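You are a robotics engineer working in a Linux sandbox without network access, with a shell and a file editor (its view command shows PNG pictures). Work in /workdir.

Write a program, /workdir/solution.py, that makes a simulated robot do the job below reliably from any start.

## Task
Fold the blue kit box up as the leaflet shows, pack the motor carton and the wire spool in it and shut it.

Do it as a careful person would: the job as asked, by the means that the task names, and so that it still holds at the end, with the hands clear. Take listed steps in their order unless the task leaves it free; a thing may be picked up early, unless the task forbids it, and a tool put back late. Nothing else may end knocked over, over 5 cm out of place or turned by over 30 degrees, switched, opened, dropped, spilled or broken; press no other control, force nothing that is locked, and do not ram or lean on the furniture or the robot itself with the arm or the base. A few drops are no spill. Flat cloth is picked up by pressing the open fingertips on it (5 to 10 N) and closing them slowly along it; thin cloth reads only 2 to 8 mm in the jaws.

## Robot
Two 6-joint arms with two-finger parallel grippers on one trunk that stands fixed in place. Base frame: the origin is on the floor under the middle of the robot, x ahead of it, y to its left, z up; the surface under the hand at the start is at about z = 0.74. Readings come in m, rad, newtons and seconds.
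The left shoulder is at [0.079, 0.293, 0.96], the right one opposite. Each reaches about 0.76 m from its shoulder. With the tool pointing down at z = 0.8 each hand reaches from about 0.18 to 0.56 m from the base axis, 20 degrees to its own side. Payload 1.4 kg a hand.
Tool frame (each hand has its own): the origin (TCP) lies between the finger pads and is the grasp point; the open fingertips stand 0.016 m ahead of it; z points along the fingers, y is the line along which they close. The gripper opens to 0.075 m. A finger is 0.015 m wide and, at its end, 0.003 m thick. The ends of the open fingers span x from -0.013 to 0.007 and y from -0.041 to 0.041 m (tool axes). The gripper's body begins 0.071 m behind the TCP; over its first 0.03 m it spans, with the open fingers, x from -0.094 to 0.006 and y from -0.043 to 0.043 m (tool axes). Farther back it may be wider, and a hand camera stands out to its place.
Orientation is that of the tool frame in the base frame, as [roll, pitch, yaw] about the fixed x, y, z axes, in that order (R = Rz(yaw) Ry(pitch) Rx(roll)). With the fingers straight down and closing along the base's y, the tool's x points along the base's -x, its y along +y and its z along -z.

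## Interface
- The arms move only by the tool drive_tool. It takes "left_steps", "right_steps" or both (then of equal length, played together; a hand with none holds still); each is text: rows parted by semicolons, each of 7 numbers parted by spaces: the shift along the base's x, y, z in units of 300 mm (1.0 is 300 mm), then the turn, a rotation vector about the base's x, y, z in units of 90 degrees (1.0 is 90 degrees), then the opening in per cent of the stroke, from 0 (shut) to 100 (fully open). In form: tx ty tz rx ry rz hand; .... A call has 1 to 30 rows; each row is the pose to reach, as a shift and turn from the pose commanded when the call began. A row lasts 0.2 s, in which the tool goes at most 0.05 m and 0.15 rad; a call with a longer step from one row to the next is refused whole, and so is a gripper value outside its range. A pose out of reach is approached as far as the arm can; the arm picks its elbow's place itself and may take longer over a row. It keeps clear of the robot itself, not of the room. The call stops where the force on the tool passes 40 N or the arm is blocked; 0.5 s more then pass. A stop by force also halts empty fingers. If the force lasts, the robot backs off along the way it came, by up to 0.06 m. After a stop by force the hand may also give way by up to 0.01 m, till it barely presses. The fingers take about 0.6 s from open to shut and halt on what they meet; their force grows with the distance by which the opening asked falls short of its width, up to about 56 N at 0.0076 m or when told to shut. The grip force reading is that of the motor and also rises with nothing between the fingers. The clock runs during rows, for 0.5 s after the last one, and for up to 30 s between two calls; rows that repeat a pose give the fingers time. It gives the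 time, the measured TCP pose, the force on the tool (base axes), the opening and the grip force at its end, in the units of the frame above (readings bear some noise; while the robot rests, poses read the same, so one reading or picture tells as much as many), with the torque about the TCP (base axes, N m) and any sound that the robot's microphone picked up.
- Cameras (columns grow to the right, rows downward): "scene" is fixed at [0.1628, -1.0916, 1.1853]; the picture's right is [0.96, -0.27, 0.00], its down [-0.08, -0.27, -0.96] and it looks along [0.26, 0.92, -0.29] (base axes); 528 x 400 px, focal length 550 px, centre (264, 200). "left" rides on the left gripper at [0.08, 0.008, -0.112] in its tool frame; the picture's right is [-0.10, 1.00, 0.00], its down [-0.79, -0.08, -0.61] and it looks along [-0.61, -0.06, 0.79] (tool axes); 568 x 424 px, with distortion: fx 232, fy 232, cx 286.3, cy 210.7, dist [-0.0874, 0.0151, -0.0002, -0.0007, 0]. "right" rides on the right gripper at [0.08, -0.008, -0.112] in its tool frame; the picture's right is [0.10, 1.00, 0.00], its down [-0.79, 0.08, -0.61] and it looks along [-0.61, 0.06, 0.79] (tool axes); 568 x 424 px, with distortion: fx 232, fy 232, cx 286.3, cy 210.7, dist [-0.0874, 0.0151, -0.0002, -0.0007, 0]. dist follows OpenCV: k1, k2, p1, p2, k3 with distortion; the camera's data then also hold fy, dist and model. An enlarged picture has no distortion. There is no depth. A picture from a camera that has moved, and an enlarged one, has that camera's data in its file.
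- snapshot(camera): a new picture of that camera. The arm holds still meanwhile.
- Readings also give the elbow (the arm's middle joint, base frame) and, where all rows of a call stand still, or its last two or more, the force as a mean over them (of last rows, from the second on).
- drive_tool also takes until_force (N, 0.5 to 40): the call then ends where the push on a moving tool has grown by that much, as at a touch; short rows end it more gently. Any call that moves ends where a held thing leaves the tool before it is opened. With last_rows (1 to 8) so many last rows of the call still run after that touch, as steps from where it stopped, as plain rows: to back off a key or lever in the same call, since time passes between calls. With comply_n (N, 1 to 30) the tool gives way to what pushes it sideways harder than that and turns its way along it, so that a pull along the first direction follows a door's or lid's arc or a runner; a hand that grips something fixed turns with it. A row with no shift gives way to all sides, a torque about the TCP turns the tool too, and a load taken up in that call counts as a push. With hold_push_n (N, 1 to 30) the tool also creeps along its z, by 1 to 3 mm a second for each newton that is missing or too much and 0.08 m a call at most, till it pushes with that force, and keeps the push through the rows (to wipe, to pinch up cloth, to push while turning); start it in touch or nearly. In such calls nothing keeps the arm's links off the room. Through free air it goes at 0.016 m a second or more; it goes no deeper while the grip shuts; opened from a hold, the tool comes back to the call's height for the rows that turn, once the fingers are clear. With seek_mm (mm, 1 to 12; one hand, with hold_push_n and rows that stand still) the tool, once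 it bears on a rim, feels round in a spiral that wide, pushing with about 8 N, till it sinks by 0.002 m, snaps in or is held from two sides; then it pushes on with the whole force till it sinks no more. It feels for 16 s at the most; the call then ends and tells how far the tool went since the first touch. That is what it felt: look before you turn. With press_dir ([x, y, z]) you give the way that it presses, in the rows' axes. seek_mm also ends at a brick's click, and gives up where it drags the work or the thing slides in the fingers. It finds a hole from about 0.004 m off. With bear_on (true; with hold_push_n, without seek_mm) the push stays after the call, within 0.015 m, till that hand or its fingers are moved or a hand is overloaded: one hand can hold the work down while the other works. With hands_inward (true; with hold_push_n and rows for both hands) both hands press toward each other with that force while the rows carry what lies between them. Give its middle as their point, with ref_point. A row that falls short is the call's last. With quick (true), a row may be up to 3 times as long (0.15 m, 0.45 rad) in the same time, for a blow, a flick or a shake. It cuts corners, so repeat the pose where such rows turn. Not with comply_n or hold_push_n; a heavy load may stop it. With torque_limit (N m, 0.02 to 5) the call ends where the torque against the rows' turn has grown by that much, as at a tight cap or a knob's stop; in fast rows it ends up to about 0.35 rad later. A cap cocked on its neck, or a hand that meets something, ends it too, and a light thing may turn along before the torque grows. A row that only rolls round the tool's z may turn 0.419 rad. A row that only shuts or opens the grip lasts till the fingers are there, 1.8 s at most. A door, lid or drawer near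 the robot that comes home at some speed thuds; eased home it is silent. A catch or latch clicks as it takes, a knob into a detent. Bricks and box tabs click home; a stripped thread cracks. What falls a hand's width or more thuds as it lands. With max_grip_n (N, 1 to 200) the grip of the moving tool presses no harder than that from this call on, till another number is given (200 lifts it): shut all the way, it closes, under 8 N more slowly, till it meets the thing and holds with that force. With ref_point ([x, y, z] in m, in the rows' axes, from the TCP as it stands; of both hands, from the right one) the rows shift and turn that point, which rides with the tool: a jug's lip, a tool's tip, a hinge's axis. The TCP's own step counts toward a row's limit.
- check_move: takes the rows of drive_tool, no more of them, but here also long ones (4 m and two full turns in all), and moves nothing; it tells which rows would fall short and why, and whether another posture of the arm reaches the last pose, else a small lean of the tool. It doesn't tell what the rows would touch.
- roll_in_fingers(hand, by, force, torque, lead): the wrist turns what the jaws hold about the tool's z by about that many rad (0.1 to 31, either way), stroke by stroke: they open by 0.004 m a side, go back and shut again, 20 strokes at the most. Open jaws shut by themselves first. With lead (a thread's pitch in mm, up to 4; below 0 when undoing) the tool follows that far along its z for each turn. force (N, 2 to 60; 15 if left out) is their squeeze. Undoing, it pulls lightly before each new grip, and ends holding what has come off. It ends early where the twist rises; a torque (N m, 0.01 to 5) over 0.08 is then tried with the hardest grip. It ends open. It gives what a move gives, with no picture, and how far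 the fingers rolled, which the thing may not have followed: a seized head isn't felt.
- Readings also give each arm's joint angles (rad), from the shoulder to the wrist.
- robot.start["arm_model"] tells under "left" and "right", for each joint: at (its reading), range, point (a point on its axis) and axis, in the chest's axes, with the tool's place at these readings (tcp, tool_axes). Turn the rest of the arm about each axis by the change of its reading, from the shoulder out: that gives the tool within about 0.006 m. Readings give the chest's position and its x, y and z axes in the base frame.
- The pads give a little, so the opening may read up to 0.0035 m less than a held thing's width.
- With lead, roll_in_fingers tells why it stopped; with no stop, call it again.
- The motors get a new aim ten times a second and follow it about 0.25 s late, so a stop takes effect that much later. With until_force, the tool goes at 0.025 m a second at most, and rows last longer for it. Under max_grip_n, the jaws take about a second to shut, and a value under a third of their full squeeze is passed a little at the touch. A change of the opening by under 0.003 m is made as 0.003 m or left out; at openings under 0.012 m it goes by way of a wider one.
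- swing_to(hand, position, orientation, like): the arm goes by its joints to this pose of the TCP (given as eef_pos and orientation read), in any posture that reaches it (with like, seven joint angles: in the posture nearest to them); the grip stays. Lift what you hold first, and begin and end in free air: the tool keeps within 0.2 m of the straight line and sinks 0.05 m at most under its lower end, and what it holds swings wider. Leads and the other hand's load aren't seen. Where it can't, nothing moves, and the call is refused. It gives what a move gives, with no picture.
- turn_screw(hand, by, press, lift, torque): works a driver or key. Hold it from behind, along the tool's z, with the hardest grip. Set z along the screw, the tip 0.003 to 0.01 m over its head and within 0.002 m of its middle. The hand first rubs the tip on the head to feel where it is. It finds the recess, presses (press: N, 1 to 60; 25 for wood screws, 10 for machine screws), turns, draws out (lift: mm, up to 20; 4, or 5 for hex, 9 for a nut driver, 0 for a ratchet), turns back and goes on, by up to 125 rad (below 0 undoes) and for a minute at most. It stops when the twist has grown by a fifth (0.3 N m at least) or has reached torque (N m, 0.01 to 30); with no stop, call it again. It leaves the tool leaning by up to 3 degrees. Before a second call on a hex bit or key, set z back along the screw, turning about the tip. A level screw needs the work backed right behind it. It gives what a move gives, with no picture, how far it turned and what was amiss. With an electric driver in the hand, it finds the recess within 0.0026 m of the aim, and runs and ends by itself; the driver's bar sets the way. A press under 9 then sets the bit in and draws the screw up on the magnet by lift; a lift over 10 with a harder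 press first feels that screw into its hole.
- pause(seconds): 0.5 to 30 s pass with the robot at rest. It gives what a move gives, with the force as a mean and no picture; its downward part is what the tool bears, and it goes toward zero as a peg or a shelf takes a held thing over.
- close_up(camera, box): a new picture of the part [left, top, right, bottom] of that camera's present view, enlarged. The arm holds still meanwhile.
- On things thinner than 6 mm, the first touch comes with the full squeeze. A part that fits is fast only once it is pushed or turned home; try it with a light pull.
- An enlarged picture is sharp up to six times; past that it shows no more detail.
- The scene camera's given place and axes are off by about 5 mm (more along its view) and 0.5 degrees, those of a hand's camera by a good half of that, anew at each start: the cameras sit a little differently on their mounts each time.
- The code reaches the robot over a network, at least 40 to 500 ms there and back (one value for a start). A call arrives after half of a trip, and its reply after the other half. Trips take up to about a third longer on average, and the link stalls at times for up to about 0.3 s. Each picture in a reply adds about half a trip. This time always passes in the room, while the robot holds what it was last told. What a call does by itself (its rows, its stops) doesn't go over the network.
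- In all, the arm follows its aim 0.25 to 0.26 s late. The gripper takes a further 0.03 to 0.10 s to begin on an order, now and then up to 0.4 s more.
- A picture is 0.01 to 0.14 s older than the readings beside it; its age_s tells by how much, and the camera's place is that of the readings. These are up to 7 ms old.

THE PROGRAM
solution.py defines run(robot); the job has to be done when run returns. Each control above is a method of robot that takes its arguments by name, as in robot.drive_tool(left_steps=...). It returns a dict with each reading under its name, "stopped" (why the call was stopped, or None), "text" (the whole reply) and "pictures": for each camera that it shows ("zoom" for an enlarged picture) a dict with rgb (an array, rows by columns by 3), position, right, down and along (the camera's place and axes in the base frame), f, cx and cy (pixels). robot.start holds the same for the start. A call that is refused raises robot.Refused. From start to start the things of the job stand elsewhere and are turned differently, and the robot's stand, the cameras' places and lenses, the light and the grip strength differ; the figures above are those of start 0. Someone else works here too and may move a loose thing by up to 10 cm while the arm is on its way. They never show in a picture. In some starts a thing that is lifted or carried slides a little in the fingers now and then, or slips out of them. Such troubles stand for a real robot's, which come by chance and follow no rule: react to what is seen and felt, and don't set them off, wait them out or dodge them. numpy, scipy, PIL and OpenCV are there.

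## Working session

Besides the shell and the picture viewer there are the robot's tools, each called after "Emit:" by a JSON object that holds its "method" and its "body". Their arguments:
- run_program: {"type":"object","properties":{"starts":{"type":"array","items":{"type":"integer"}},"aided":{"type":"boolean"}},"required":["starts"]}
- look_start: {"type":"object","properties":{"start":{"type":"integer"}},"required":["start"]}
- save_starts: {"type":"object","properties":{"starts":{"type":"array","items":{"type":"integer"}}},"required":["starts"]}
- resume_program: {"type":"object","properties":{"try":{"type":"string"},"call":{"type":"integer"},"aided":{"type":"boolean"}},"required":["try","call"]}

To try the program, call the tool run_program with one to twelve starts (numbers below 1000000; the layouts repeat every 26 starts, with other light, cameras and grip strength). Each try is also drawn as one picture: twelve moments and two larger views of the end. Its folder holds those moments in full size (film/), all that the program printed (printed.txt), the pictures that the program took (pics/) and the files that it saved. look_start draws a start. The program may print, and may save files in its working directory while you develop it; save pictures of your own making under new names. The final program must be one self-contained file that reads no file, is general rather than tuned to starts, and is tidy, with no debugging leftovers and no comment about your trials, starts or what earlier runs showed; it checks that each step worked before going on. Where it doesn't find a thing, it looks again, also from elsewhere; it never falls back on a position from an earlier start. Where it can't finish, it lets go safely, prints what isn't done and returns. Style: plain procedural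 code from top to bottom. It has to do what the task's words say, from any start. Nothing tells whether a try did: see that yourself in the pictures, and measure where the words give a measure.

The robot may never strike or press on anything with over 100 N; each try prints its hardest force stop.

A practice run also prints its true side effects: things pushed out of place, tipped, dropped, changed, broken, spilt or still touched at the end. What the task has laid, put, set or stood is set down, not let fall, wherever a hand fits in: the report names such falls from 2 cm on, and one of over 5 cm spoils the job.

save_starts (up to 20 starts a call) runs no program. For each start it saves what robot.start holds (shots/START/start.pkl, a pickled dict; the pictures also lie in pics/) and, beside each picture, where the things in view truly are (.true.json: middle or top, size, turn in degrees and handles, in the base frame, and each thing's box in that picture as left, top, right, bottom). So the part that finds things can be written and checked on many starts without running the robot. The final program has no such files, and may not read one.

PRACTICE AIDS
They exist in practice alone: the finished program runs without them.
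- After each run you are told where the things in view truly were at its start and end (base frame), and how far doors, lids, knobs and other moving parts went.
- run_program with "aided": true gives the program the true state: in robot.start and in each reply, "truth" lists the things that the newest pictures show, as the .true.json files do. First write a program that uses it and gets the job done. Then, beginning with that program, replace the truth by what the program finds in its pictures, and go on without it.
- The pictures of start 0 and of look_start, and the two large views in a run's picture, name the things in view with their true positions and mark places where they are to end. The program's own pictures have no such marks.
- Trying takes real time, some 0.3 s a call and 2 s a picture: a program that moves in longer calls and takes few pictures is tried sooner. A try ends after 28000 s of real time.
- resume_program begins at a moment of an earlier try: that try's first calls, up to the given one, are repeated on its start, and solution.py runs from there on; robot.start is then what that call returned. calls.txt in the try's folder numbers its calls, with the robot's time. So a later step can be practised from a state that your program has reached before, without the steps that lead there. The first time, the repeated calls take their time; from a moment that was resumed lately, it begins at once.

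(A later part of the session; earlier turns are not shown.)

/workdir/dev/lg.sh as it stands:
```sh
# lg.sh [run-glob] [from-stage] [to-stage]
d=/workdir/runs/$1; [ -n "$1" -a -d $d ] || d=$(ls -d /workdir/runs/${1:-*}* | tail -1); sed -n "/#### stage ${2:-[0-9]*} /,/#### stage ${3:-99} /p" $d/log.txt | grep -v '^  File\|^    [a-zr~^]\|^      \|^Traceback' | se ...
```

Emit:
{"method": "run_program", "body": {"starts": [4,5,6,7,9,10,17,20], "aided": true}}

```text
start 4: the program ran to its end; ended at 1140 s after 602 calls; force stops 1, the hardest at 40 N; side effects: kit box front is still touched; kit box roll is still touched; kit box inner is still touched; picture: runs/085_start4/film.png
truly, at the start (base frame, m): blue kit box middle [0.439, -0.001, 0.741], turned -75.0 degrees; motor carton middle [0.482, 0.248, 0.754], turned 3.0 degrees; blue kit box inside top [0.441, 0.0, 0.743], turned -75.0 degrees; wire spool middle [0.476, -0.208, 0.753], turned -82.0 degrees; blue kit box right front ear middle [0.371, -0.131, 0.741], turned to -0.0 degrees (shut 90.0, open 0.0); blue kit box right side middle [0.468, -0.105, 0.741], turned to 0.0 degrees (shut 90.0, open 0.0); blue kit box wall top middle [0.321, -0.033, 0.741], turned to -0.0 degrees (shut 90.0, open 0.0); blue kit box inner wall middle [0.297, -0.04, 0.741], turned to 0.0 degrees (shut 90.0, open 0.0); blue kit box front wall middle [0.345, -0.027, 0.741], turned to -0.0 degrees (shut 90.0, open 0.0); blue kit box right back ear middle [0.562, -0.079, 0.741], turned to 0.0 degrees (shut 90.0, open 0.0); blue kit box left front ear middle [0.314, 0.077, 0.741], turned to -0.0 degrees (shut 90.0, open 0.0); blue kit box back wall middle [0.534, 0.025, 0.741], turned to -0.0 degrees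 (shut 90.0, open 0.0); blue kit box left side middle [0.411, 0.103, 0.741], turned to 0.0 degrees (shut 90.0, open 0.0); blue kit box right lid wing middle [0.652, -0.045, 0.741], turned to 0.0 degrees (shut 90.0, open 0.0); blue kit box left back ear middle [0.505, 0.129, 0.741], turned to 0.0 degrees (shut 90.0, open 0.0); blue kit box lid middle [0.624, 0.049, 0.741], turned to 0.0 degrees (shut 90.0, open 0.0)
truly, at the end (base frame, m): blue kit box middle [0.384, -0.077, 0.886], turned -30.0 degrees; motor carton middle [0.347, -0.042, 0.905], turned -30.0 degrees; blue kit box inside top [0.384, -0.075, 0.887], turned -30.0 degrees; wire spool middle [0.389, -0.086, 0.899], turned -130.0 degrees; blue kit box inner wall middle [0.348, -0.139, 0.915], turned to 130.1 degrees (shut 90.0, open 0.0); blue kit box front wall middle [0.342, -0.148, 0.894], turned to 80.1 degrees (shut 90.0, open 0.0); blue kit box wall top middle [0.339, -0.156, 0.917], turned to -6.0 degrees (shut 90.0, open 0.0); blue kit box left front ear middle [0.294, -0.112, 0.898], turned to 88.9 degrees (shut 90.0, open 0.0); blue kit box left side middle [0.308, -0.036, 0.911], turned to 89.5 degrees (shut 90.0, open 0.0); blue kit box right side middle [0.457, -0.124, 0.903], turned to 89.5 degrees (shut 90.0, open 0.0); blue kit box left back ear middle [0.365, 0.012, 0.921], turned to 94.0 degrees (shut 90.0, open 0.0); blue kit box right back ear middle [0.474, -0.049, 0.916], turned to 88.6 degrees (shut 90.0, open 0.0); blue kit box back wall middle [0.433, 0.006, 0.904], turned to 7.2 degrees (shut 90.0, open 0.0); blue kit box left lid wing middle [0.406, 0.121, 0.953], turned to 84.5 degrees (shut 90.0, open 0.0); blue kit box lid flap middle [0.513, 0.137, 0.972], turned to 80.1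 degrees (shut 90.0, open 0.0); blue kit box lid middle [0.479, 0.082, 0.933], turned to 2.3 degrees (shut 90.0, open 0.0)
truly, parts that move: blue kit box right front ear turns from 90 (shut) to 0 (open) degrees: -0 at the start, -0.8 to 156.9 on the way, 88.9 at the end; blue kit box right side turns from 90 (shut) to 0 (open) degrees: 0 at the start, -0.1 to 131.5 on the way, 89.5 at the end; blue kit box wall top turns from 90 (shut) to 0 (open) degrees: -0 at the start, -6 to 81 on the way, -6 at the end; blue kit box inner wall turns from 90 (shut) to 0 (open) degrees: 0 at the start, 0 to 130.1 on the way, 130.1 at the end; blue kit box front wall turns from 90 (shut) to 0 (open) degrees: -0 at the start, -0 to 93.4 on the way, 80.1 at the end; blue kit box right back ear turns from 90 (shut) to 0 (open) degrees: 0 at the start, -0.7 to 150.2 on the way, 88.6 at the end; blue kit box left front ear turns from 90 (shut) to 0 (open) degrees: -0 at the start, -6.6 to 157.6 on the way, 88.9 at the end; blue kit box back wall turns from 90 (shut) to 0 (open) degrees: -0 at the start, -1.4 to 90.6 on the way, 7.2 at the end
stage 21 Unfinished('the box is not to be seen')
FAILED stage 21 shut the lid call 602
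end 21 calls 602 retries ['13 x2']

start 5: the program ran to its end; ended at 1055 s after 546 calls; force stops 0; side effects: none; picture: runs/085_start5/film.png
truly, at the start (base frame, m): blue kit box middle [0.44, 0.039, 0.741], turned -87.0 degrees; motor carton middle [0.413, 0.266, 0.754], turned 155.0 degrees; blue kit box inside top [0.442, 0.039, 0.743], turned -87.0 degrees; wire spool middle [0.433, -0.221, 0.753], turned -90.0 degrees; duster middle [0.692, 0.5, 0.76], its own corners [[0.741, 0.528, 0.746], [0.785, 0.455, 0.741], [0.693, 0.526, 0.78], [0.64, 0.577, 0.741]], 20% lying open; orange t-shirt middle [0.738, -0.401, 0.772], its own corners (two of the hem, then the upper outer ends) [[0.659, -0.406, 0.741], [0.731, -0.397, 0.741], [0.787, -0.499, 0.741], [0.683, -0.324, 0.741]], the middle of its top edge [0.822, -0.423, 0.745], 20% lying open
truly, at the end (base frame, m): blue kit box middle [0.432, -0.059, 0.741], turned 13.0 degrees; motor carton middle [0.399, -0.054, 0.757], turned -166.0 degrees; blue kit box inside top [0.432, -0.057, 0.743], turned 13.0 degrees; wire spool middle [0.466, -0.052, 0.756], turned -92.0 degrees; blue kit box wall top middle [0.449, -0.13, 0.785], turned to 74.7 degrees (shut 90.0, open 0.0); blue kit box front wall middle [0.45, -0.133, 0.763], turned to 89.6 degrees (shut 90.0, open 0.0); blue kit box inner wall middle [0.448, -0.127, 0.765], turned to 104.0 degrees (shut 90.0, open 0.0); blue kit box lid flap middle [0.447, -0.123, 0.761], turned to 88.3 degrees (shut 90.0, open 0.0); blue kit box left side middle [0.348, -0.078, 0.763], turned to 89.9 degrees (shut 90.0, open 0.0); blue kit box left lid wing middle [0.351, -0.075, 0.765], turned to 87.5 degrees (shut 90.0, open 0.0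); blue kit box lid middle [0.431, -0.054, 0.781], turned to 92.1 degrees (shut 90.0, open 0.0); blue kit box left back ear middle [0.355, -0.002, 0.763], turned to 90.8 degrees (shut 90.0, open 0.0); blue kit box back wall middle [0.415, 0.016, 0.763], turned to 90.6 degrees (shut 90.0, open 0.0); blue kit box right back ear middle [0.476, 0.026, 0.763], turned to 93.2 degrees (shut 90.0, open 0.0); blue kit box right lid wing middle [0.512, -0.037, 0.765], turned to 87.5 degrees (shut 90.0, open 0.0); blue kit box right side middle [0.516, -0.039, 0.763], turned to 89.5 degrees (shut 90.0, open 0.0)
truly, parts that move: blue kit box left front ear turns from 90 (shut) to 0 (open) degrees: -0 at the start, -6 to 157.8 on the way, 89.6 at the end; blue kit box left side turns from 90 (shut) to 0 (open) degrees: 0 at the start, -0.1 to 138.7 on the way, 89.9 at the end; blue kit box left back ear turns from 90 (shut) to 0 (open) degrees: 0 at the start, -6.2 to 163.2 on the way, 90.8 at the end; blue kit box front wall turns from 90 (shut) to 0 (open) degrees: -0 at the start, -0 to 93.2 on the way, 89.6 at the end; blue kit box wall top turns from 90 (shut) to 0 (open) degrees: -0 at the start, -0 to 82.3 on the way, 74.7 at the end; blue kit box inner wall turns from 90 (shut) to 0 (open) degrees: 0 at the start, 0 to 125.2 on the way, 104 at the end; blue kit box back wall turns from 90 (shut) to 0 (open) degrees: -0 at the start, -1.2 to 90.6 on the way, 90.6 at the end; blue kit box left lid wing turns from 90 (shut) to 0 (open) degrees: 0 at the start, 0 to 147.5 on the way, 87.5 at the end
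end 22 calls 546 retries []

start 6: the program ran to its end; ended at 777 s after 451 calls; force stops 0; side effects: none; picture: runs/085_start6/film.png
truly, at the start (base frame, m): blue kit box middle [0.428, 0.018, 0.741], turned -131.0 degrees; motor carton middle [0.409, 0.288, 0.754], turned -87.0 degrees; blue kit box inside top [0.43, 0.017, 0.743], turned -131.0 degrees; wire spool middle [0.449, -0.225, 0.753], turned -73.0 degrees; blue kit box inner wall middle [0.317, 0.114, 0.741], turned to 0.0 degrees (shut 90.0, open 0.0); blue kit box wall top middle [0.335, 0.098, 0.741], turned to -0.0 degrees (shut 90.0, open 0.0); blue kit box front wall middle [0.354, 0.082, 0.741], turned to -0.0 degrees (shut 90.0, open 0.0); blue kit box left front ear middle [0.423, 0.165, 0.741], turned to -0.0 degrees (shut 90.0, open 0.0); blue kit box right front ear middle [0.282, 0.002, 0.741], turned to -0.0 degrees (shut 90.0, open 0.0); blue kit box left side middle [0.499, 0.1, 0.741], turned to 0.0 degrees (shut 90.0, open 0.0); blue kit box right side middle [0.358, -0.064, 0.741], turned to 0.0 degrees (shut 90.0, open 0.0); blue kit box back wall middle [0.503, -0.046, 0.741], turned to -0.0 degrees (shut 90.0, open 0.0); blue kit box left back ear middle [0.573, 0.036, 0.741], turned to 0.0 degrees (shut 90.0, open 0.0); blue kit box right back ear middle [0.432, -0.128, 0.741], turned to 0.0 degrees (shut 90.0, open 0.0); blue kit box right lid wing middle [0.511, -0.183, 0.741], turned to 0.0 degrees (shut 90.0, open 0.0); blue kit box lid middle [0.573, -0.107, 0.741], turned to 0.0 degrees (shut 90.0, open 0.0)
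truly, at the end (base frame, m): blue kit box middle [0.382, -0.001, 0.742], turned -1.0 degrees; motor carton middle [0.441, 0.393, 0.754], turned 13.0 degrees; blue kit box inside top [0.382, 0.001, 0.743], turned -1.0 degrees; wire spool middle [0.418, -0.363, 0.753], turned -93.0 degrees; blue kit box lid flap middle [0.389, 0.279, 0.742], turned to 0.0 degrees (shut 90.0, open 0.0); blue kit box left lid wing middle [0.289, 0.196, 0.742], turned to 1.1 degrees (shut 90.0, open 0.0); blue kit box lid middle [0.387, 0.19, 0.742], turned to -0.0 degrees (shut 90.0, open 0.0); blue kit box wall top middle [0.379, -0.109, 0.775], turned to 1.5 degrees (shut 90.0, open 0.0); blue kit box inner wall middle [0.379, -0.097, 0.794], turned to 84.1 degrees (shut 90.0, open 0.0); blue kit box left back ear middle [0.294, 0.099, 0.762], turned to -0.7 degrees (shut 90.0, open 0.0); blue kit box left front ear middle [0.315, -0.078, 0.767], turned to 77.1 degrees (shut 90.0, open 0.0); blue kit box right lid wing middle [0.485, 0.191, 0.742], turned to 0.2 degrees (shut 90.0, open 0.0); blue kit box front wall middle [0.38, -0.092, 0.757], turned to 46.7 degrees (shut 90.0, open 0.0); blue kit box back wall middle [0.385, 0.097, 0.742], turned to -0.0 degrees (shut 90.0, open 0.0); blue kit box right front ear middle [0.447, -0.08, 0.77], turned to 80.3 degrees (shut 90.0, open 0.0); blue kit box right back ear middle [0.478, 0.094, 0.762], turned to -0.9 degrees (shut 90.0, open 0.0)
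truly, parts that move: blue kit box inner wall turns from 90 (shut) to 0 (open) degrees: 0 at the start, 0 to 140 on the way, 84.1 at the end; blue kit box wall top turns from 90 (shut) to 0 (open) degrees: -0 at the start, -7.3 to 13.5 on the way, 1.5 at the end; blue kit box front wall turns from 90 (shut) to 0 (open) degrees: -0 at the start, -0 to 94.7 on the way, 46.7 at the end; blue kit box left front ear turns from 90 (shut) to 0 (open) degrees: -0 at the start, -6.7 to 113.3 on the way, 77.1 at the end; blue kit box right front ear turns from 90 (shut) to 0 (open) degrees: -0 at the start, -0.8 to 157.3 on the way, 80.3 at the end; blue kit box left side turns from 90 (shut) to 0 (open) degrees: 0 at the start, -0.1 to 139.3 on the way, 79.5 at the end; blue kit box right side turns from 90 (shut) to 0 (open) degrees: 0 at the start, -0.1 to 125.7 on the way, 72.5 at the end; blue kit box back wall turns from 90 (shut) to 0 (open) degrees: -0 at the start, -1.5 to 10.2 on the way, -0 at the end
stage 11 Refused('row 14 steps farther than a row can; nothing moved')
FAILED stage 11 roll the front wall over and lock it call 451
end 11 calls 451 retries ['5 x2', '11 x2']

start 7: the program ran to its end; ended at 596 s after 376 calls; force stops 0; side effects: none; picture: runs/085_start7/film.png
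truly, at the start (base frame, m): blue kit box middle [0.44, 0.012, 0.741], turned -129.0 degrees; motor carton middle [0.393, 0.336, 0.754], turned -130.0 degrees; blue kit box inside top [0.441, 0.011, 0.743], turned -129.0 degrees; wire spool middle [0.396, -0.21, 0.753], turned -113.0 degrees; blue kit box right side middle [0.371, -0.072, 0.741], turned to 0.0 degrees (shut 90.0, open 0.0); blue kit box right front ear middle [0.294, -0.008, 0.741], turned to -0.0 degrees (shut 90.0, open 0.0); blue kit box right back ear middle [0.447, -0.133, 0.741], turned to 0.0 degrees (shut 90.0, open 0.0); blue kit box front wall middle [0.364, 0.074, 0.741], turned to -0.0 degrees (shut 90.0, open 0.0); blue kit box back wall middle [0.516, -0.05, 0.741], turned to -0.0 degrees (shut 90.0, open 0.0); blue kit box right lid wing middle [0.528, -0.187, 0.741], turned to 0.0 degrees (shut 90.0, open 0.0); blue kit box wall top middle [0.344, 0.09, 0.741], turned to -0.0 degrees (shut 90.0, open 0.0); blue kit box inner wall middle [0.326, 0.106, 0.741], turned to 0.0 degrees (shut 90.0, open 0.0); blue kit box lid middle [0.588, -0.109, 0.741], turned to 0.0 degrees (shut 90.0, open 0.0); blue kit box left side middle [0.508, 0.096, 0.741], turned to 0.0 degrees (shut 90.0, open 0.0); blue kit box left front ear middle [0.431, 0.159, 0.741], turned to -0.0 degrees (shut 90.0, open 0.0); blue kit box left back ear middle [0.584, 0.034, 0.741], turned to 0.0 degrees (shut 90.0, open 0.0)
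truly, at the end (base frame, m): blue kit box middle [0.409, 0.009, 0.741], turned -2.0 degrees; motor carton middle [0.454, 0.407, 0.754], turned -164.0 degrees; blue kit box inside top [0.409, 0.011, 0.743], turned -2.0 degrees; wire spool middle [0.459, -0.367, 0.753], turned -140.0 degrees; blue kit box lid flap middle [0.419, 0.289, 0.741], turned to 0.0 degrees (shut 90.0, open 0.0); blue kit box left lid wing middle [0.317, 0.207, 0.742], turned to 1.4 degrees (shut 90.0, open 0.0); blue kit box lid middle [0.416, 0.2, 0.741], turned to 0.0 degrees (shut 90.0, open 0.0); blue kit box left back ear middle [0.318, 0.11, 0.761], turned to -0.7 degrees (shut 90.0, open 0.0); blue kit box inner wall middle [0.405, -0.083, 0.8], turned to 67.6 degrees (shut 90.0, open 0.0); blue kit box wall top middle [0.405, -0.094, 0.78], turned to 2.0 degrees (shut 90.0, open 0.0); blue kit box right lid wing middle [0.514, 0.2, 0.742], turned to 0.2 degrees (shut 90.0, open 0.0); blue kit box back wall middle [0.412, 0.107, 0.741], turned to -0.0 degrees (shut 90.0, open 0.0); blue kit box front wall middle [0.406, -0.08, 0.759], turned to 55.5 degrees (shut 90.0, open 0.0); blue kit box left front ear middle [0.338, -0.061, 0.771], turned to 90.8 degrees (shut 90.0, open 0.0); blue kit box right front ear middle [0.475, -0.066, 0.771], turned to 91.3 degrees (shut 90.0, open 0.0); blue kit box right back ear middle [0.506, 0.103, 0.761], turned to -1.0 degrees (shut 90.0, open 0.0)
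truly, parts that move: blue kit box right side turns from 90 (shut) to 0 (open) degrees: 0 at the start, -0.1 to 129.2 on the way, 69.9 at the end; blue kit box right front ear turns from 90 (shut) to 0 (open) degrees: -0 at the start, -0.6 to 157.2 on the way, 91.3 at the end; blue kit box right back ear turns from 90 (shut) to 0 (open) degrees: 0 at the start, -1.2 to 0 on the way, -1 at the end; blue kit box front wall turns from 90 (shut) to 0 (open) degrees: -0 at the start, -0 to 94.5 on the way, 55.5 at the end; blue kit box back wall turns from 90 (shut) to 0 (open) degrees: -0 at the start, -1.6 to 7.6 on the way, -0 at the end; blue kit box right lid wing turns from 90 (shut) to 0 (open) degrees: 0 at the start, 0 to 0.3 on the way, 0.2 at the end; blue kit box wall top turns from 90 (shut) to 0 (open) degrees: -0 at the start, -1.3 to 12.6 on the way, 2 at the end; blue kit box inner wall turns from 90 (shut) to 0 (open) degrees: 0 at the start, 0 to 116.2 on the way, 67.6 at the end
stage 11 Refused('row 18 steps farther than a row can; nothing moved')
FAILED stage 11 roll the front wall over and lock it call 376
end 11 calls 376 retries ['11 x3']

start 9: the program ran to its end; ended at 926 s after 584 calls; force stops 0; side effects: none; picture: runs/085_start9/film.png
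truly, at the start (base frame, m): blue kit box middle [0.446, 0.015, 0.741], turned -114.0 degrees; motor carton middle [0.407, 0.324, 0.754], turned 102.0 degrees; blue kit box inside top [0.447, 0.014, 0.743], turned -114.0 degrees; wire spool middle [0.463, -0.21, 0.753], turned -115.0 degrees; blue kit box left front ear middle [0.399, 0.154, 0.741], turned to -0.0 degrees (shut 90.0, open 0.0); blue kit box inner wall middle [0.311, 0.076, 0.741], turned to 0.0 degrees (shut 90.0, open 0.0); blue kit box wall top middle [0.333, 0.066, 0.741], turned to -0.0 degrees (shut 90.0, open 0.0); blue kit box front wall middle [0.356, 0.055, 0.741], turned to -0.0 degrees (shut 90.0, open 0.0); blue kit box right front ear middle [0.31, -0.042, 0.741], turned to -0.0 degrees (shut 90.0, open 0.0); blue kit box left side middle [0.49, 0.113, 0.741], turned to 0.0 degrees (shut 90.0, open 0.0); blue kit box right side middle [0.401, -0.084, 0.741], turned to 0.0 degrees (shut 90.0, open 0.0); blue kit box left back ear middle [0.579, 0.072, 0.741], turned to 0.0 degrees (shut 90.0, open 0.0); blue kit box back wall middle [0.535, -0.026, 0.741], turned to -0.0 degrees (shut 90.0, open 0.0); blue kit box right back ear middle [0.49, -0.124, 0.741], turned to 0.0 degrees (shut 90.0, open 0.0); blue kit box left lid wing middle [0.663, 0.024, 0.741], turned to 0.0 degrees (shut 90.0, open 0.0); blue kit box lid middle [0.62, -0.065, 0.741], turned to 0.0 degrees (shut 90.0, open 0.0)
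truly, at the end (base frame, m): blue kit box middle [0.358, -0.014, 0.742], turned 1.0 degrees; motor carton middle [0.452, 0.396, 0.754], turned -167.0 degrees; blue kit box inside top [0.358, -0.012, 0.743], turned 1.0 degrees; wire spool middle [0.438, -0.372, 0.753], turned -140.0 degrees; blue kit box lid flap middle [0.351, 0.266, 0.742], turned to 0.1 degrees (shut 90.0, open 0.0); blue kit box lid middle [0.353, 0.178, 0.742], turned to -0.0 degrees (shut 90.0, open 0.0); blue kit box left lid wing middle [0.255, 0.178, 0.742], turned to 0.8 degrees (shut 90.0, open 0.0); blue kit box wall top middle [0.36, -0.117, 0.779], turned to 34.6 degrees (shut 90.0, open 0.0); blue kit box right lid wing middle [0.452, 0.183, 0.742], turned to 0.2 degrees (shut 90.0, open 0.0); blue kit box inner wall middle [0.36, -0.097, 0.79], turned to 73.1 degrees (shut 90.0, open 0.0); blue kit box front wall middle [0.36, -0.103, 0.759], turned to 52.2 degrees (shut 90.0, open 0.0); blue kit box left front ear middle [0.296, -0.091, 0.767], turned to 84.6 degrees (shut 90.0, open 0.0); blue kit box left back ear middle [0.265, 0.082, 0.763], turned to -0.6 degrees (shut 90.0, open 0.0); blue kit box back wall middle [0.356, 0.085, 0.742], turned to -0.0 degrees (shut 90.0, open 0.0); blue kit box right back ear middle [0.447, 0.086, 0.762], turned to -0.8 degrees (shut 90.0, open 0.0); blue kit box left side middle [0.268, -0.016, 0.763], turned to 80.1 degrees (shut 90.0, open 0.0)
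truly, parts that move: blue kit box left front ear turns from 90 (shut) to 0 (open) degrees: -0 at the start, -5.9 to 158.3 on the way, 84.6 at the end; blue kit box inner wall turns from 90 (shut) to 0 (open) degrees: 0 at the start, 0 to 124.6 on the way, 73.1 at the end; blue kit box wall top turns from 90 (shut) to 0 (open) degrees: -0 at the start, -0 to 61 on the way, 34.6 at the end; blue kit box front wall turns from 90 (shut) to 0 (open) degrees: -0 at the start, -0 to 93 on the way, 52.2 at the end; blue kit box right front ear turns from 90 (shut) to 0 (open) degrees: -0 at the start, -1.8 to 157.2 on the way, 83 at the end; blue kit box left side turns from 90 (shut) to 0 (open) degrees: 0 at the start, -0.1 to 138.6 on the way, 80.1 at the end; blue kit box right side turns from 90 (shut) to 0 (open) degrees: 0 at the start, -0.1 to 135.2 on the way, 77.8 at the end; blue kit box left back ear turns from 90 (shut) to 0 (open) degrees: 0 at the start, -6.2 to 0.3 on the way, -0.6 at the end
FAILED stage 11 roll the front wall over and lock it call 584
end 11 calls 584 retries ['5 x2', '11 x3']

start 10: the program ran to its end; ended at 874 s after 451 calls; force stops 0; side effects: none; picture: runs/085_start10/film.png
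truly, at the start (base frame, m): blue kit box middle [0.42, -0.142, 0.741], turned -94.0 degrees; motor carton middle [0.47, 0.102, 0.754], turned -177.0 degrees; blue kit box inside top [0.422, -0.142, 0.743], turned -94.0 degrees; wire spool middle [0.467, -0.365, 0.753], turned -71.0 degrees; blue kit box right front ear middle [0.313, -0.243, 0.741], turned to -0.0 degrees (shut 90.0, open 0.0); blue kit box right side middle [0.413, -0.25, 0.741], turned to 0.0 degrees (shut 90.0, open 0.0); blue kit box front wall middle [0.322, -0.136, 0.741], turned to -0.0 degrees (shut 90.0, open 0.0); blue kit box wall top middle [0.297, -0.134, 0.741], turned to -0.0 degrees (shut 90.0, open 0.0); blue kit box inner wall middle [0.273, -0.132, 0.741], turned to 0.0 degrees (shut 90.0, open 0.0); blue kit box right back ear middle [0.51, -0.257, 0.741], turned to 0.0 degrees (shut 90.0, open 0.0); blue kit box left front ear middle [0.328, -0.028, 0.741], turned to -0.0 degrees (shut 90.0, open 0.0); blue kit box back wall middle [0.518, -0.149, 0.741], turned to -0.0 degrees (shut 90.0, open 0.0); blue kit box left side middle [0.428, -0.034, 0.741], turned to 0.0 degrees (shut 90.0, open 0.0); blue kit box left back ear middle [0.525, -0.041, 0.741], turned to 0.0 degrees (shut 90.0, open 0.0); blue kit box right lid wing middle [0.607, -0.254, 0.741], turned to 0.0 degrees (shut 90.0, open 0.0); blue kit box lid middle [0.611, -0.155, 0.741], turned to 0.0 degrees (shut 90.0, open 0.0)
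truly, at the end (base frame, m): blue kit box middle [0.404, 0.0, 0.742], turned -2.0 degrees; motor carton middle [0.446, 0.405, 0.754], turned -162.0 degrees; blue kit box inside top [0.404, 0.002, 0.743], turned -2.0 degrees; wire spool middle [0.467, -0.365, 0.753], turned -71.0 degrees; blue kit box lid flap middle [0.413, 0.279, 0.742], turned to 0.0 degrees (shut 90.0, open 0.0); blue kit box left lid wing middle [0.312, 0.197, 0.742], turned to 1.0 degrees (shut 90.0, open 0.0); blue kit box lid middle [0.41, 0.191, 0.741], turned to 0.0 degrees (shut 90.0, open 0.0); blue kit box wall top middle [0.4, -0.1, 0.781], turned to 36.2 degrees (shut 90.0, open 0.0); blue kit box left back ear middle [0.317, 0.1, 0.763], turned to -0.6 degrees (shut 90.0, open 0.0); blue kit box inner wall middle [0.401, -0.079, 0.789], turned to 73.4 degrees (shut 90.0, open 0.0); blue kit box front wall middle [0.401, -0.089, 0.76], turned to 57.0 degrees (shut 90.0, open 0.0); blue kit box left front ear middle [0.338, -0.074, 0.767], turned to 84.5 degrees (shut 90.0, open 0.0); blue kit box right lid wing middle [0.508, 0.191, 0.742], turned to 0.2 degrees (shut 90.0, open 0.0); blue kit box back wall middle [0.407, 0.098, 0.742], turned to -0.0 degrees (shut 90.0, open 0.0); blue kit box right back ear middle [0.497, 0.094, 0.763], turned to -0.9 degrees (shut 90.0, open 0.0); blue kit box left side middle [0.314, 0.003, 0.763], turned to 80.7 degrees (shut 90.0, open 0.0)
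truly, parts that move: blue kit box right front ear turns from 90 (shut) to 0 (open) degrees: -0 at the start, -0.7 to 157.3 on the way, 81.7 at the end; blue kit box right side turns from 90 (shut) to 0 (open) degrees: 0 at the start, -0.1 to 128.1 on the way, 80.9 at the end; blue kit box front wall turns from 90 (shut) to 0 (open) degrees: -0 at the start, -0 to 94.8 on the way, 57 at the end; blue kit box wall top turns from 90 (shut) to 0 (open) degrees: -0 at the start, -3.6 to 71.2 on the way, 36.2 at the end; blue kit box inner wall turns from 90 (shut) to 0 (open) degrees: 0 at the start, 0 to 141.5 on the way, 73.4 at the end; blue kit box right back ear turns from 90 (shut) to 0 (open) degrees: 0 at the start, -1.7 to 0.1 on the way, -0.9 at the end; blue kit box left front ear turns from 90 (shut) to 0 (open) degrees: -0 at the start, -6.5 to 157.2 on the way, 84.5 at the end; blue kit box back wall turns from 90 (shut) to 0 (open) degrees: -0 at the start, -1.5 to 10.5 on the way, -0 at the end
FAILED stage 11 roll the front wall over and lock it call 451
end 11 calls 451 retries ['11 x3']

start 17: the program ran to its end; ended at 1601 s after 794 calls; force stops 0; side effects: none; picture: runs/085_start17/film.png
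truly, at the start (base frame, m): blue kit box middle [0.487, 0.084, 0.741], turned -56.0 degrees; motor carton middle [0.502, 0.322, 0.754], turned 161.0 degrees; blue kit box inside top [0.489, 0.085, 0.743], turned -56.0 degrees; wire spool middle [0.477, -0.214, 0.753], turned -116.0 degrees; blue kit box left side middle [0.427, 0.174, 0.741], turned to 0.0 degrees (shut 90.0, open 0.0)
truly, at the end (base frame, m): blue kit box middle [0.452, -0.099, 0.741], turned 16.0 degrees; motor carton middle [0.422, -0.098, 0.757], turned -162.0 degrees; blue kit box inside top [0.452, -0.097, 0.743], turned 16.0 degrees; wire spool middle [0.487, -0.085, 0.756], turned -120.0 degrees; blue kit box left lid wing middle [0.335, -0.042, 0.853], turned to 13.1 degrees (shut 90.0, open 0.0); blue kit box lid flap middle [0.434, -0.033, 0.928], turned to 62.5 degrees (shut 90.0, open 0.0); blue kit box left front ear middle [0.408, -0.188, 0.77], turned to 88.5 degrees (shut 90.0, open 0.0); blue kit box left side middle [0.363, -0.124, 0.762], turned to 72.4 degrees (shut 90.0, open 0.0); blue kit box lid middle [0.428, -0.012, 0.85], turned to 34.5 degrees (shut 90.0, open 0.0); blue kit box inner wall middle [0.481, -0.2, 0.775], turned to 74.3 degrees (shut 90.0, open 0.0); blue kit box left back ear middle [0.366, -0.052, 0.769], turned to 100.5 degrees (shut 90.0, open 0.0); blue kit box wall top middle [0.484, -0.213, 0.758], turned to 46.0 degrees (shut 90.0, open 0.0); blue kit box front wall middle [0.479, -0.192, 0.748], turned to 17.8 degrees (shut 90.0, open 0.0); blue kit box right front ear middle [0.538, -0.151, 0.771], turned to 89.1 degrees (shut 90.0, open 0.0); blue kit box back wall middle [0.429, -0.015, 0.76], turned to 60.9 degrees (shut 90.0, open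 0.0); blue kit box right lid wing middle [0.523, 0.012, 0.853], turned to 11.2 degrees (shut 90.0, open 0.0)
truly, parts that move: blue kit box left side turns from 90 (shut) to 0 (open) degrees: 0 at the start, -0.1 to 137.7 on the way, 72.4 at the end; blue kit box left front ear turns from 90 (shut) to 0 (open) degrees: -0 at the start, -4.6 to 158 on the way, 88.5 at the end; blue kit box left back ear turns from 90 (shut) to 0 (open) degrees: 0 at the start, -4.8 to 168.6 on the way, 100.5 at the end; blue kit box left lid wing turns from 90 (shut) to 0 (open) degrees: 0 at the start, -11.6 to 148 on the way, 13.1 at the end; blue kit box front wall turns from 90 (shut) to 0 (open) degrees: -0 at the start, -0 to 94 on the way, 17.8 at the end; blue kit box back wall turns from 90 (shut) to 0 (open) degrees: -0 at the start, -1.5 to 110.4 on the way, 60.9 at the end; blue kit box wall top turns from 90 (shut) to 0 (open) degrees: -0 at the start, -0 to 79.5 on the way, 46 at the end; blue kit box inner wall turns from 90 (shut) to 0 (open) degrees: 0 at the start, 0 to 133.1 on the way, 74.3 at the end
stage 21 Unfinished('the box is not to be seen')
FAILED stage 21 shut the lid call 794
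end 21 calls 794 retries ['11 x3', '21 x2']

start 20: the program ran to its end; ended at 363 s after 224 calls; force stops 0; side effects: none; picture: runs/085_start20/film.png
truly, at the start (base frame, m): blue kit box middle [0.454, -0.061, 0.741], turned -107.0 degrees; motor carton middle [0.532, 0.224, 0.754], turned 119.0 degrees; blue kit box inside top [0.456, -0.061, 0.743], turned -107.0 degrees; wire spool middle [0.53, -0.323, 0.753], turned -78.0 degrees; blue kit box left front ear middle [0.389, 0.071, 0.741], turned to -0.0 degrees (shut 90.0, open 0.0)
truly, at the end (base frame, m): blue kit box middle [0.374, 0.003, 0.742], turned -91.0 degrees; motor carton middle [0.452, 0.401, 0.754], turned -164.0 degrees; blue kit box inside top [0.375, 0.003, 0.743], turned -91.0 degrees; wire spool middle [0.443, -0.371, 0.753], turned -90.0 degrees; blue kit box left front ear middle [0.275, 0.112, 0.747], turned to 0.6 degrees (shut 90.0, open 0.0); blue kit box left side middle [0.376, 0.11, 0.746], turned to 12.9 degrees (shut 90.0, open 0.0); blue kit box right side middle [0.372, -0.09, 0.762], turned to 71.8 degrees (shut 90.0, open 0.0); blue kit box right front ear middle [0.272, -0.089, 0.762], turned to -1.4 degrees (shut 90.0, open 0.0); blue kit box left back ear middle [0.473, 0.108, 0.746], turned to 0.2 degrees (shut 90.0, open 0.0); blue kit box right back ear middle [0.469, -0.093, 0.762], turned to -1.4 degrees (shut 90.0, open 0.0); blue kit box front wall middle [0.275, 0.005, 0.742], turned to 0.8 degrees (shut 90.0, open 0.0); blue kit box wall top middle [0.25, 0.005, 0.742], turned to -0.0 degrees (shut 90.0, open 0.0); blue kit box inner wall middle [0.226, 0.006, 0.742], turned to -0.0 degrees (shut 90.0, open 0.0); blue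 kit box left lid wing middle [0.569, 0.097, 0.742], turned to 1.4 degrees (shut 90.0, open 0.0); blue kit box right lid wing middle [0.566, -0.099, 0.742], turned to 0.0 degrees (shut 90.0, open 0.0); blue kit box back wall middle [0.472, 0.001, 0.742], turned to -0.1 degrees (shut 90.0, open 0.0)
truly, parts that move: blue kit box left front ear turns from 90 (shut) to 0 (open) degrees: -0 at the start, -0 to 1 on the way, 0.6 at the end; blue kit box left side turns from 90 (shut) to 0 (open) degrees: 0 at the start, -0.1 to 29.9 on the way, 12.9 at the end; blue kit box inner wall turns from 90 (shut) to 0 (open) degrees: -0 at the start, -0 to -0 on the way, -0 at the end; blue kit box wall top turns from 90 (shut) to 0 (open) degrees: -0 at the start, -0 to -0 on the way, -0 at the end; blue kit box front wall turns from 90 (shut) to 0 (open) degrees: -0 at the start, -0 to 1.5 on the way, 0.8 at the end; blue kit box left back ear turns from 90 (shut) to 0 (open) degrees: 0 at the start, 0 to 0.2 on the way, 0.2 at the end; blue kit box right side turns from 90 (shut) to 0 (open) degrees: 0 at the start, -0.1 to 128.5 on the way, 71.8 at the end; blue kit box right front ear turns from 90 (shut) to 0 (open) degrees: -0 at the start, -1.4 to 0.6 on the way, -1.4 at the end
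FAILED stage 5 fold the right side up call 224
end 5 calls 224 retries ['5 x3']
```

```bash
cd /workdir && for s in 4 5 6 7 9 10 17 20; do echo == $s; sh dev/lg.sh 085_start$s 5 7 | grep ' 5 -7[0-9] [0-9]* >\| 5 7[0-9] [0-9]* >\|LOOK.*s[LR]' | cut -c1-130 | head -9; done
```

```text
== 4
LOOK 141 l 330/0.85 ok [392.3 -0.9 2.3] err [ 0.1 0. -0.1] sR -1/-0 sL 4/-0 cpu2.3
 168 r 5 -74 5 > 8 -73 19 F-2,-1,5 g3 box(5,9,0,t4) sR=132 
LOOK 175 l 286/0.85 ok [389.8 -1.5 2.3] err [-0.5 -0.6 -0. ] sR 76/76 sL 16/14 cpu1.9
LOOK 178 r 215/0.88 ok [389. -1.1 2.4] err [-1.3 -0.2 0. ] sL 14/14 cpu1.2
 197 l 5 74 5 > 9 69 12 F-2,4,2 g2 box(5,-6,1,t0) feL=-7 sL=139 beL=-7 
LOOK 204 r 196/0.95 ok [391.3 -5.2 2.2] err [-1. 0.7 -0.2] sL 81/80 cpu1.5
== 5
LOOK 117 l 302/0.86 ok [395.6 -0. 1.3] err [-0.3 -0.6 -0.1] sL 0/-0 sR -1/-0 cpu2.2
 140 r 5 -74 5 > 10 -72 14 F-1,-3,3 g4 box(5,11,-0,t2) sR=133 
LOOK 147 l 273/0.84 ok [393.2 -0.8 1.8] err [-0.7 -0.4 0.4] sL 13/12 sR 78/77 cpu2.6
LOOK 150 r 244/0.90 ok [393. -0.2 1.9] err [-0.9 0.2 0.5] sL 13/12 cpu1.3
 169 l 5 74 5 > 11 69 14 F-1,1,3 g2 box(5,-3,0,t0) feL=-6 sL=139 beL=-6 REACH -0.00 
LOOK 176 r 193/0.95 ok [396.2 0.5 2.3] err [-0.7 -0.2 -0.1] sL 81/80 cpu1.2
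== 6
LOOK 179 l 309/0.81 ok [374.6 7.9 -2.9] err [-0.9 -0.4 -0. ] sL -6/-0 sR -1/-0 cpu2.5
LOOK 191 r 262/0.77 ok [375.4 8.9 -2.8] err [-0.1 -0.5 0. ] sL 4/7 cpu0.2
 202 r 5 -74 5 > 10 -70 32 F0,-2,10 g3 box(3,14,1,t8) sR=125 bk=1 REACH -0.05 
LOOK 209 l 279/0.89 ok [369.9 9.1 -3.1] err [-0.7 -0.3 -0.3] sL 18/17 sR 72/72 cpu2.3
LOOK 214 l 283/0.89 ok [369.7 8.9 -3.2] err [-0.8 -0.4 -0.3] sL 19/17 sR 73/72 cpu2.4
LOOK 219 r 138/0.63 134/0.57 ok [369.1 10.9 -3. ] err [-0.4 -0.5 -0.1] sL 0/8 cpu0.5
 228 r 5 -74 5 > 15 -72 32 b4,-1,-0 F1,-3,11 g3 box(9,11,0,t8) sR=126 REACH -0.05 
LOOK 235 l 288/0.91 ok [368.1 10. -3. ] err [-0.4 -0.3 -0.2] sL 17/16 sR 74/72 cpu2.5
LOOK 238 r 222/0.88 ok [368.4 9.6 -3. ] err [-0.2 -0.7 -0.2] sL 16/16 cpu1.3
== 7
LOOK 130 l 309/0.86 ok [392.5 2.6 -1.1] err [-1.3 -1.2 -0.2] sR 0/-0 sL 5/-0 cpu2.5
 155 r 5 -74 5 > 8 -70 26 F0,-2,8 g2 box(5,10,-1,t7) sR=129 
LOOK 162 l 290/0.94 ok [389.1 0.4 -1. ] err [-1.6 -0.4 -0.1] sR 75/74 sL 15/13 cpu2.6
LOOK 165 r 245/0.90 ok [389.5 2.1 -0.8] err [-1.2 1.3 0.1] sL 14/13 cpu1.1
 184 l 5 74 5 > 10 71 11 F-1,2,2 g2 box(7,-5,0,t0) sL=139 feL=-7 beL=-7 
LOOK 191 r 218/0.91 ok [390.1 -1.5 -1.5] err [-0.6 -0.3 0.4] sL 79/80 cpu1.1
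== 9
LOOK 133 l 318/0.86 ok [389.2 2.9 -4.4] err [-1. -0.3 -0. ] sL -6/-0 sR -0/-0 cpu2.6
LOOK 160 l 333/0.84 ok [400.1 14.2 1.4] err [-0.1 -1.1 -0.2] sL 7/4 sR -1/-0 cpu2.6
 184 r 5 -74 5 > 10 -72 10 F2,1,2 g3 box(4,10,1,t1) feR=-2 sR=135 beR=-2 REACH -0.02 
LOOK 191 l 290/0.90 ok [397.4 15.8 1.4] err [-0.8 -1.5 -0.2] sL 18/16 sR 78/78 cpu2.4
LOOK 194 r 251/0.92 ok [398.1 15.6 1.4] err [-0.2 -1.7 -0.2] sL 17/16 cpu1.2
 213 l 5 74 5 > 10 71 13 F0,2,2 g2 box(3,-3,1,t0) feL=-6 sL=139 beL=-6 
LOOK 220 r 195/0.96 ok [398.1 14.6 1.2] err [-0.1 -0.7 -0.4] sL 81/80 cpu1.4
== 10
LOOK 125 l 292/0.83 ok [395. -10.3 -1.5] err [ 0.4 -1.3 -0.2] sR -0/-0 sL 3/-0 cpu2.6
LOOK 137 r 214/0.65 215/0.65 ok [395.8 -8. -1.4] err [ 2.1 -0. -0.2] sL 3/7 cpu0.6
 148 r 5 -74 5 > 9 -71 32 F-2,-3,10 g2 box(2,9,1,t9) sR=128 beR=-2 bk=2 lid=2 
LOOK 155 l 274/0.89 ok [391.9 -10.5 -1.5] err [ 0.3 -0.5 -0.3] sR 75/73 sL 19/18 cpu1.8
LOOK 158 r 243/0.90 ok [392.4 -10.7 -1.3] err [ 0.8 -0.6 -0.1] sL 18/18 cpu1.2
 176 l 5 74 5 > 11 70 12 F2,-2,2 g2 box(1,-4,1,t0) feL=-6 sL=139 beL=-7 REACH 0.00 
LOOK 183 r 216/0.92 ok [392.8 -15.3 -1.3] err [ 1.1 -2.3 -1.1] sL 76/80 cpu1.3
== 17
LOOK 168 l 324/0.85 ok [397.8 0.3 4.6] err [-0.2 -0.3 -0. ] sL 2/-0 sR -1/-0 cpu2.2
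 195 r 5 -74 5 > 9 -71 28 F2,0,8 g3 box(3,9,1,t8) sR=129 
LOOK 202 l 299/0.87 ok [395.3 -0.6 4.8] err [-0.7 -0.3 0.1] sL 13/12 sR 75/74 cpu2.2
LOOK 205 r 253/0.81 ok [394.8 0.5 4.9] err [-1.2 0.8 0.3] sL 13/12 cpu1.4
 224 l 5 74 5 > 10 70 13 F1,-1,2 g2 box(5,-3,-0,t0) sL=138 feL=-5 beL=-5 REACH -0.02 
LOOK 231 r 225/0.87 ok [398.4 -1.2 5. ] err [-0.6 1.1 0.3] sL 81/80 cpu1.4
== 20
LOOK 138 l 310/0.82 ok [386.5 1.1 -2.2] err [0.2 0.2 0.1] sL 1/-0 sR -1/-0 cpu2.4
 163 r 5 -74 5 > 10 -70 29 F-1,-2,8 g2 box(4,11,1,t8) sR=128 bk=1 lid=2 
LOOK 170 l 288/0.85 ok [382. 0.9 -2.2] err [ 0.7 0. -0.8] sL 15/13 sR 73/74 cpu2.5
LOOK 175 l 281/0.86 ok [381.8 0.9 -2.2] err [ 0.5 0. -0.8] sL 14/13 sR 73/74 cpu2.3
LOOK 180 r 155/0.74 ok [381.1 1.7 -1.5] err [ 0.8 -1.2 -0.2] sL 1/6 cpu0.2
 189 r 5 -74 5 > 10 -70 33 b1,1,-2 F-0,-3,11 g3 box(3,11,1,t10) sR=127 beR=-2 bk=2 lid=2 
LOOK 196 l 283/0.84 ok [378. 2.8 -1.6] err [-0.3 -0.1 -0.2] sL 15/13 sR 73/73 cpu2.0
LOOK 201 l 290/0.88 ok [377.5 2.5 -1.6] err [-0.8 -0.4 -0.2] sL 14/13 sR 74/73 cpu2.0
LOOK 206 r 150/0.71 ok [377.1 4.2 -1.2] err [ 0.9 -0.7 0.2] sL 1/6 cpu0.2
```

```bash
cd /workdir && sh dev/lg.sh 085_start9 11 12 | sed -n '8,50p' | grep -v travel | cut -c1-120; echo; sh dev/lg.sh 085_start17 11 12 | sed -n '8,50p' | grep -v travel | cut -c1-120
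```

```text
LOOK 308 r 327/0.84 ok [404.1 -16. 88. ] err [0.9 0.7 0.4] beR -5/-1 cpu0.2
 310 r -140 -39 46 > -144 -40 49 F-1,-1,0 g43  
 311 r -140 -39 46 > -139 -39 46 b3,1,-2 F-1,-2,0 g43  
 312 r -77 -39 44 > -77 -38 45 b3,1,-2 F-1,4,2 g43  in=78 fr=78 
 313 r -63 -39 42 > -64 -38 40 b3,1,-2 F-4,3,2 g43  in=80 fr=91 
 314 r -62 -39 38 > -62 -38 37 b3,0,-1 F-4,5,4 g43  feL=102 in=85 top=5 fr=92 feR=99 
 315 r -61 -39 32 > -61 -38 37 b3,-0,0 F-6,-4,4 g42  in=90 
 316 r -61 -39 32 > -61 -38 36 b3,-1,-3 F-6,-1,7 g42  feL=99 
 ! 317 stopped in row 1 (right hand): the held thing left the tool; the commanded pose is now the measured one
 318 r -61 -39 25 > -63 -38 39 b3,-1,-3 F-1,-1,1 g39  feL=92 in=92 fr=88 feR=91 CUT 
 319 r -61 -39 25 > -60 -38 35 b3,-1,-13 F-8,3,12 g39  top=7 fr=91 
 320 r -63 -39 22 > -61 -38 34 b3,-1,-13 F-10,1,14 g34  in=102 sR=80 
 ! 321 stopped in row 1 (right hand): the held thing left the tool; the commanded pose is now the measured one
 322 r -63 -39 22 > -61 -34 37 b3,-1,-20 F-2,-1,2 g33 box(2,4,-0,t0) feL=90 fr=89 feR=89 CUT 
 ! 323 stopped in row 4 (right hand): the held thing left the tool; the commanded pose is now the measured one
 324 r -65 -39 19 > -61 -33 41 b3,-1,-20 F-1,1,2 g28 box(9,5,-1,t0) top=4 fr=85 CUT 
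 325 r -65 -39 19 > -58 -35 33 b2,-2,-20 F-8,3,19 g27 box(9,5,-1,t0) in=110 top=9 fr=91 feR=91 sR=81 
 326 r -67 -39 18 > -58 -36 32 b2,-2,-20 F-8,2,18 g25 box(9,5,-1,t0) in=113 top=14 sL=82 
 327 r -67 -39 18 > -58 -36 32 b1,-2,-20 F-10,6,19 g24 box(9,5,-1,t0) in=115 
 328 r -70 -39 15 > -60 -36 30 b1,-2,-20 F-6,2,21 g20 box(9,5,-1,t0) in=118 top=23 sL=84 sR=84 
 329 r -70 -39 15 > -61 -36 30 b1,-2,-20 F-7,2,21 g19 box(9,5,-1,t0) in=120 
 330 r -72 -39 14 > -62 -36 29 b1,-2,-20 F-6,5,17 g14 box(9,5,-1,t0) in=124 top=34 sL=86 sR=86 
 331 r -72 -39 14 > -62 -36 28 b0,-2,-20 F-5,3,18 g13 box(9,5,-1,t0) top=36 
 332 r jaws 0 > 8.5 box(9,5,-1,t0) top=52
 333 r -64 -36 28 > -64 -39 26 F0,0,4 g13 box(9,5,-1,t0) in=122 top=44 
 ! 334 stopped in row 6 (right hand): the held thing left the tool; the commanded pose is now the measured one
 335 r -64 -36 28 > -66 -39 26 F1,-1,-2 g8 box(8,5,-1,t0) top=56 CUT 
 336 l 50 -3 85 > 53 3 75 F0,1,-0 g0 box(2,5,-1,t0) 
 337 l 10 120 120 > 17 121 110 F-1,-1,0 g0 box(2,5,-1,t0) 
LOOK 338 l 201/0.86 ok [404.2 -7.5 86.8] err [ 4.9 -0.8 0.1] cpu0.2
 341 l -59 90 87 > -60 90 87 F-0,0,-0 g0 box(-0,5,-0,t0) 
 342 l -71 70 56 > -71 71 58 F5,2,1 g0 box(-0,5,-0,t0) 
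 343 l -71 70 56 > -71 70 57 b0,-1,-2 F1,1,1 g0 box(-0,5,-0,t0) 
 344 l -71 70 50 > -69 72 49 b0,-1,-2 F-1,-0,6 g0 box(1,5,-0,t0) 
 345 l -71 70 50 > -68 75 46 b0,-1,-2 F1,1,17 g0 box(-0,5,-0,t0) top=57 sL=88 sR=88 
 ! 346 left hand out of reach, approached as far as the arm can: row 5 (row 5: the arm would meet the robot's body; shor
 346 l -71 70 50 > -66 77 42 b0,-1,-2 F0,1,22 g0 box(-0,5,-0,t0) CUT 
 347 r -74 -41 26 > -75 -41 25 F-0,0,9 g8 box(-0,5,-0,t0) 
 ! 348 left hand out of reach, approached as far as the arm can: row 1 (row 1: the arm would meet the robot's body; shor
 348 l -71 70 50 > -66 77 42 b0,-1,-2 F-1,0,23 g0 box(-0,5,-0,t0) CUT 

LOOK 322 r 321/0.80 ok [404.9 -21. 88.7] err [0.9 1.3 0. ] cpu0.2
 324 r -140 -39 46 > -143 -41 48 F0,4,2 g43  
 325 r -140 -39 46 > -138 -37 45 b3,2,-1 F-1,-3,0 g43  
 326 r -140 -39 46 > -138 -37 46 b0,0,0 F0,1,-0 g43  
 327 r -140 -39 46 > -140 -40 49 b-2,-2,0 F0,2,0 g43  
 328 r -77 -39 44 > -83 -41 49 b-2,-2,0 F-1,1,1 g43  fr=75 in=72 
 329 r -63 -39 42 > -65 -41 44 b-2,-2,0 F-3,0,2 g44  fr=84 in=80 
 330 r -62 -39 38 > -62 -41 42 b-2,-1,-1 F-4,2,3 g44  fr=88 feR=96 
 331 r -62 -39 38 > -61 -41 42 b-2,-0,-3 F-5,-1,4 g44  
 332 r -61 -39 32 > -59 -41 40 b-2,-0,-3 F-5,1,5 g42  feL=108 fr=93 in=81 feR=103 
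 333 r -61 -39 32 > -59 -41 39 b-2,0,-9 F-5,-0,8 g41  sR=76 
 ! 334 stopped in row 1 (right hand): the held thing left the tool; the commanded pose is now the measured one
 335 r -61 -39 25 > -59 -42 44 b-2,0,-9 F-1,-1,1 g39 box(3,2,-0,t0) feL=92 fr=88 top=5 in=84 feR=96 CUT 
 336 r -61 -39 25 > -55 -43 36 b-1,1,-20 F-10,6,15 g39 box(4,2,1,t0) feL=106 fr=93 top=6 in=85 sR=78 feR=103 
 ! 337 stopped in row 1 (right hand): the held thing left the tool; the commanded pose is now the measured one
 338 r -63 -39 22 > -56 -44 43 b-1,1,-20 F-3,-1,2 g34 box(8,3,1,t0) feL=92 fr=88 in=87 feR=97 CUT 
 339 r -63 -39 22 > -52 -44 37 b-1,2,-20 F-8,1,17 g34 box(8,3,1,t0) feL=106 fr=93 feR=104 
 340 r -65 -39 19 > -52 -44 39 b-1,2,-20 F-7,-1,18 g30 box(8,3,1,t0) top=5 in=90 
 341 r -65 -39 19 > -52 -44 39 b-0,2,-20 F-9,1,17 g30 box(8,3,1,t0) sR=79 
 342 r -67 -39 18 > -52 -44 39 b-0,2,-20 F-8,3,19 g28 box(9,3,1,t0) feL=104 top=3 in=94 
 343 r -67 -39 18 > -52 -44 39 b-0,2,-20 F-8,3,20 g28 box(9,3,1,t0) feR=103 
 344 r -70 -39 15 > -54 -45 42 b-0,2,-20 F-7,2,23 g22 box(9,3,1,t0) feL=102 top=0 in=100 sR=81 
 345 r -70 -39 15 > -55 -45 42 b-0,2,-20 F-8,2,21 g22 box(9,3,1,t0) feR=101 
 346 r -72 -39 14 > -55 -45 43 b-0,2,-20 F-7,3,22 g18 box(9,3,1,t0) sL=82 in=103 
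 347 r -72 -39 14 > -56 -45 43 b-0,2,-20 F-7,2,22 g17 box(9,3,1,t0) feL=101 in=105 sR=82 
 348 r jaws 0 > 7.0 box(9,3,1,t0) sL=86 feL=90 fr=91 top=6 in=133 sR=86 feR=90
 349 r -61 -45 42 > -60 -48 40 F-1,-0,4 g15 box(9,3,1,t0) sL=84 top=8 in=124 sR=84 
 350 r -61 -45 42 > -60 -47 42 F-2,2,5 g12 box(9,3,1,t0) 
 351 l 44 4 85 > 48 6 77 F-1,-3,-2 g0 box(-4,3,1,t0) in=128 
 353 r -145 -39 105 > -143 -39 96 F1,-1,-2 g42 box(2,8,1,t0) sL=80 feL=88 fr=44 top=2 in=74 sR=74 feR=81 
 354 l 48 6 87 > 53 8 77 F0,-0,-1 g0 box(2,8,1,t0) 
 357 r -143 -39 106 > -144 -42 98 F-1,-2,-1 g42 box(2,8,1,t0) 
#### again 11 call 359
LOOK 361 l 356/0.83 ok [397. -6.8 89.2] err [ 0. -0.5 -0.4] feL 91/88 fr 40/44 beR -5/-1 cpu0.2
 363 l 55 0 11 > 55 -2 13 F-1,-1,-1 g0  
 364 l 55 0 3 > 59 5 2 F1,2,16 g0  
LOOK 366 r 304/0.80 ok [397.5 -4.7 89.4] err [ 0.5 1.6 -0.3] beR -5/-1 cpu0.2
```

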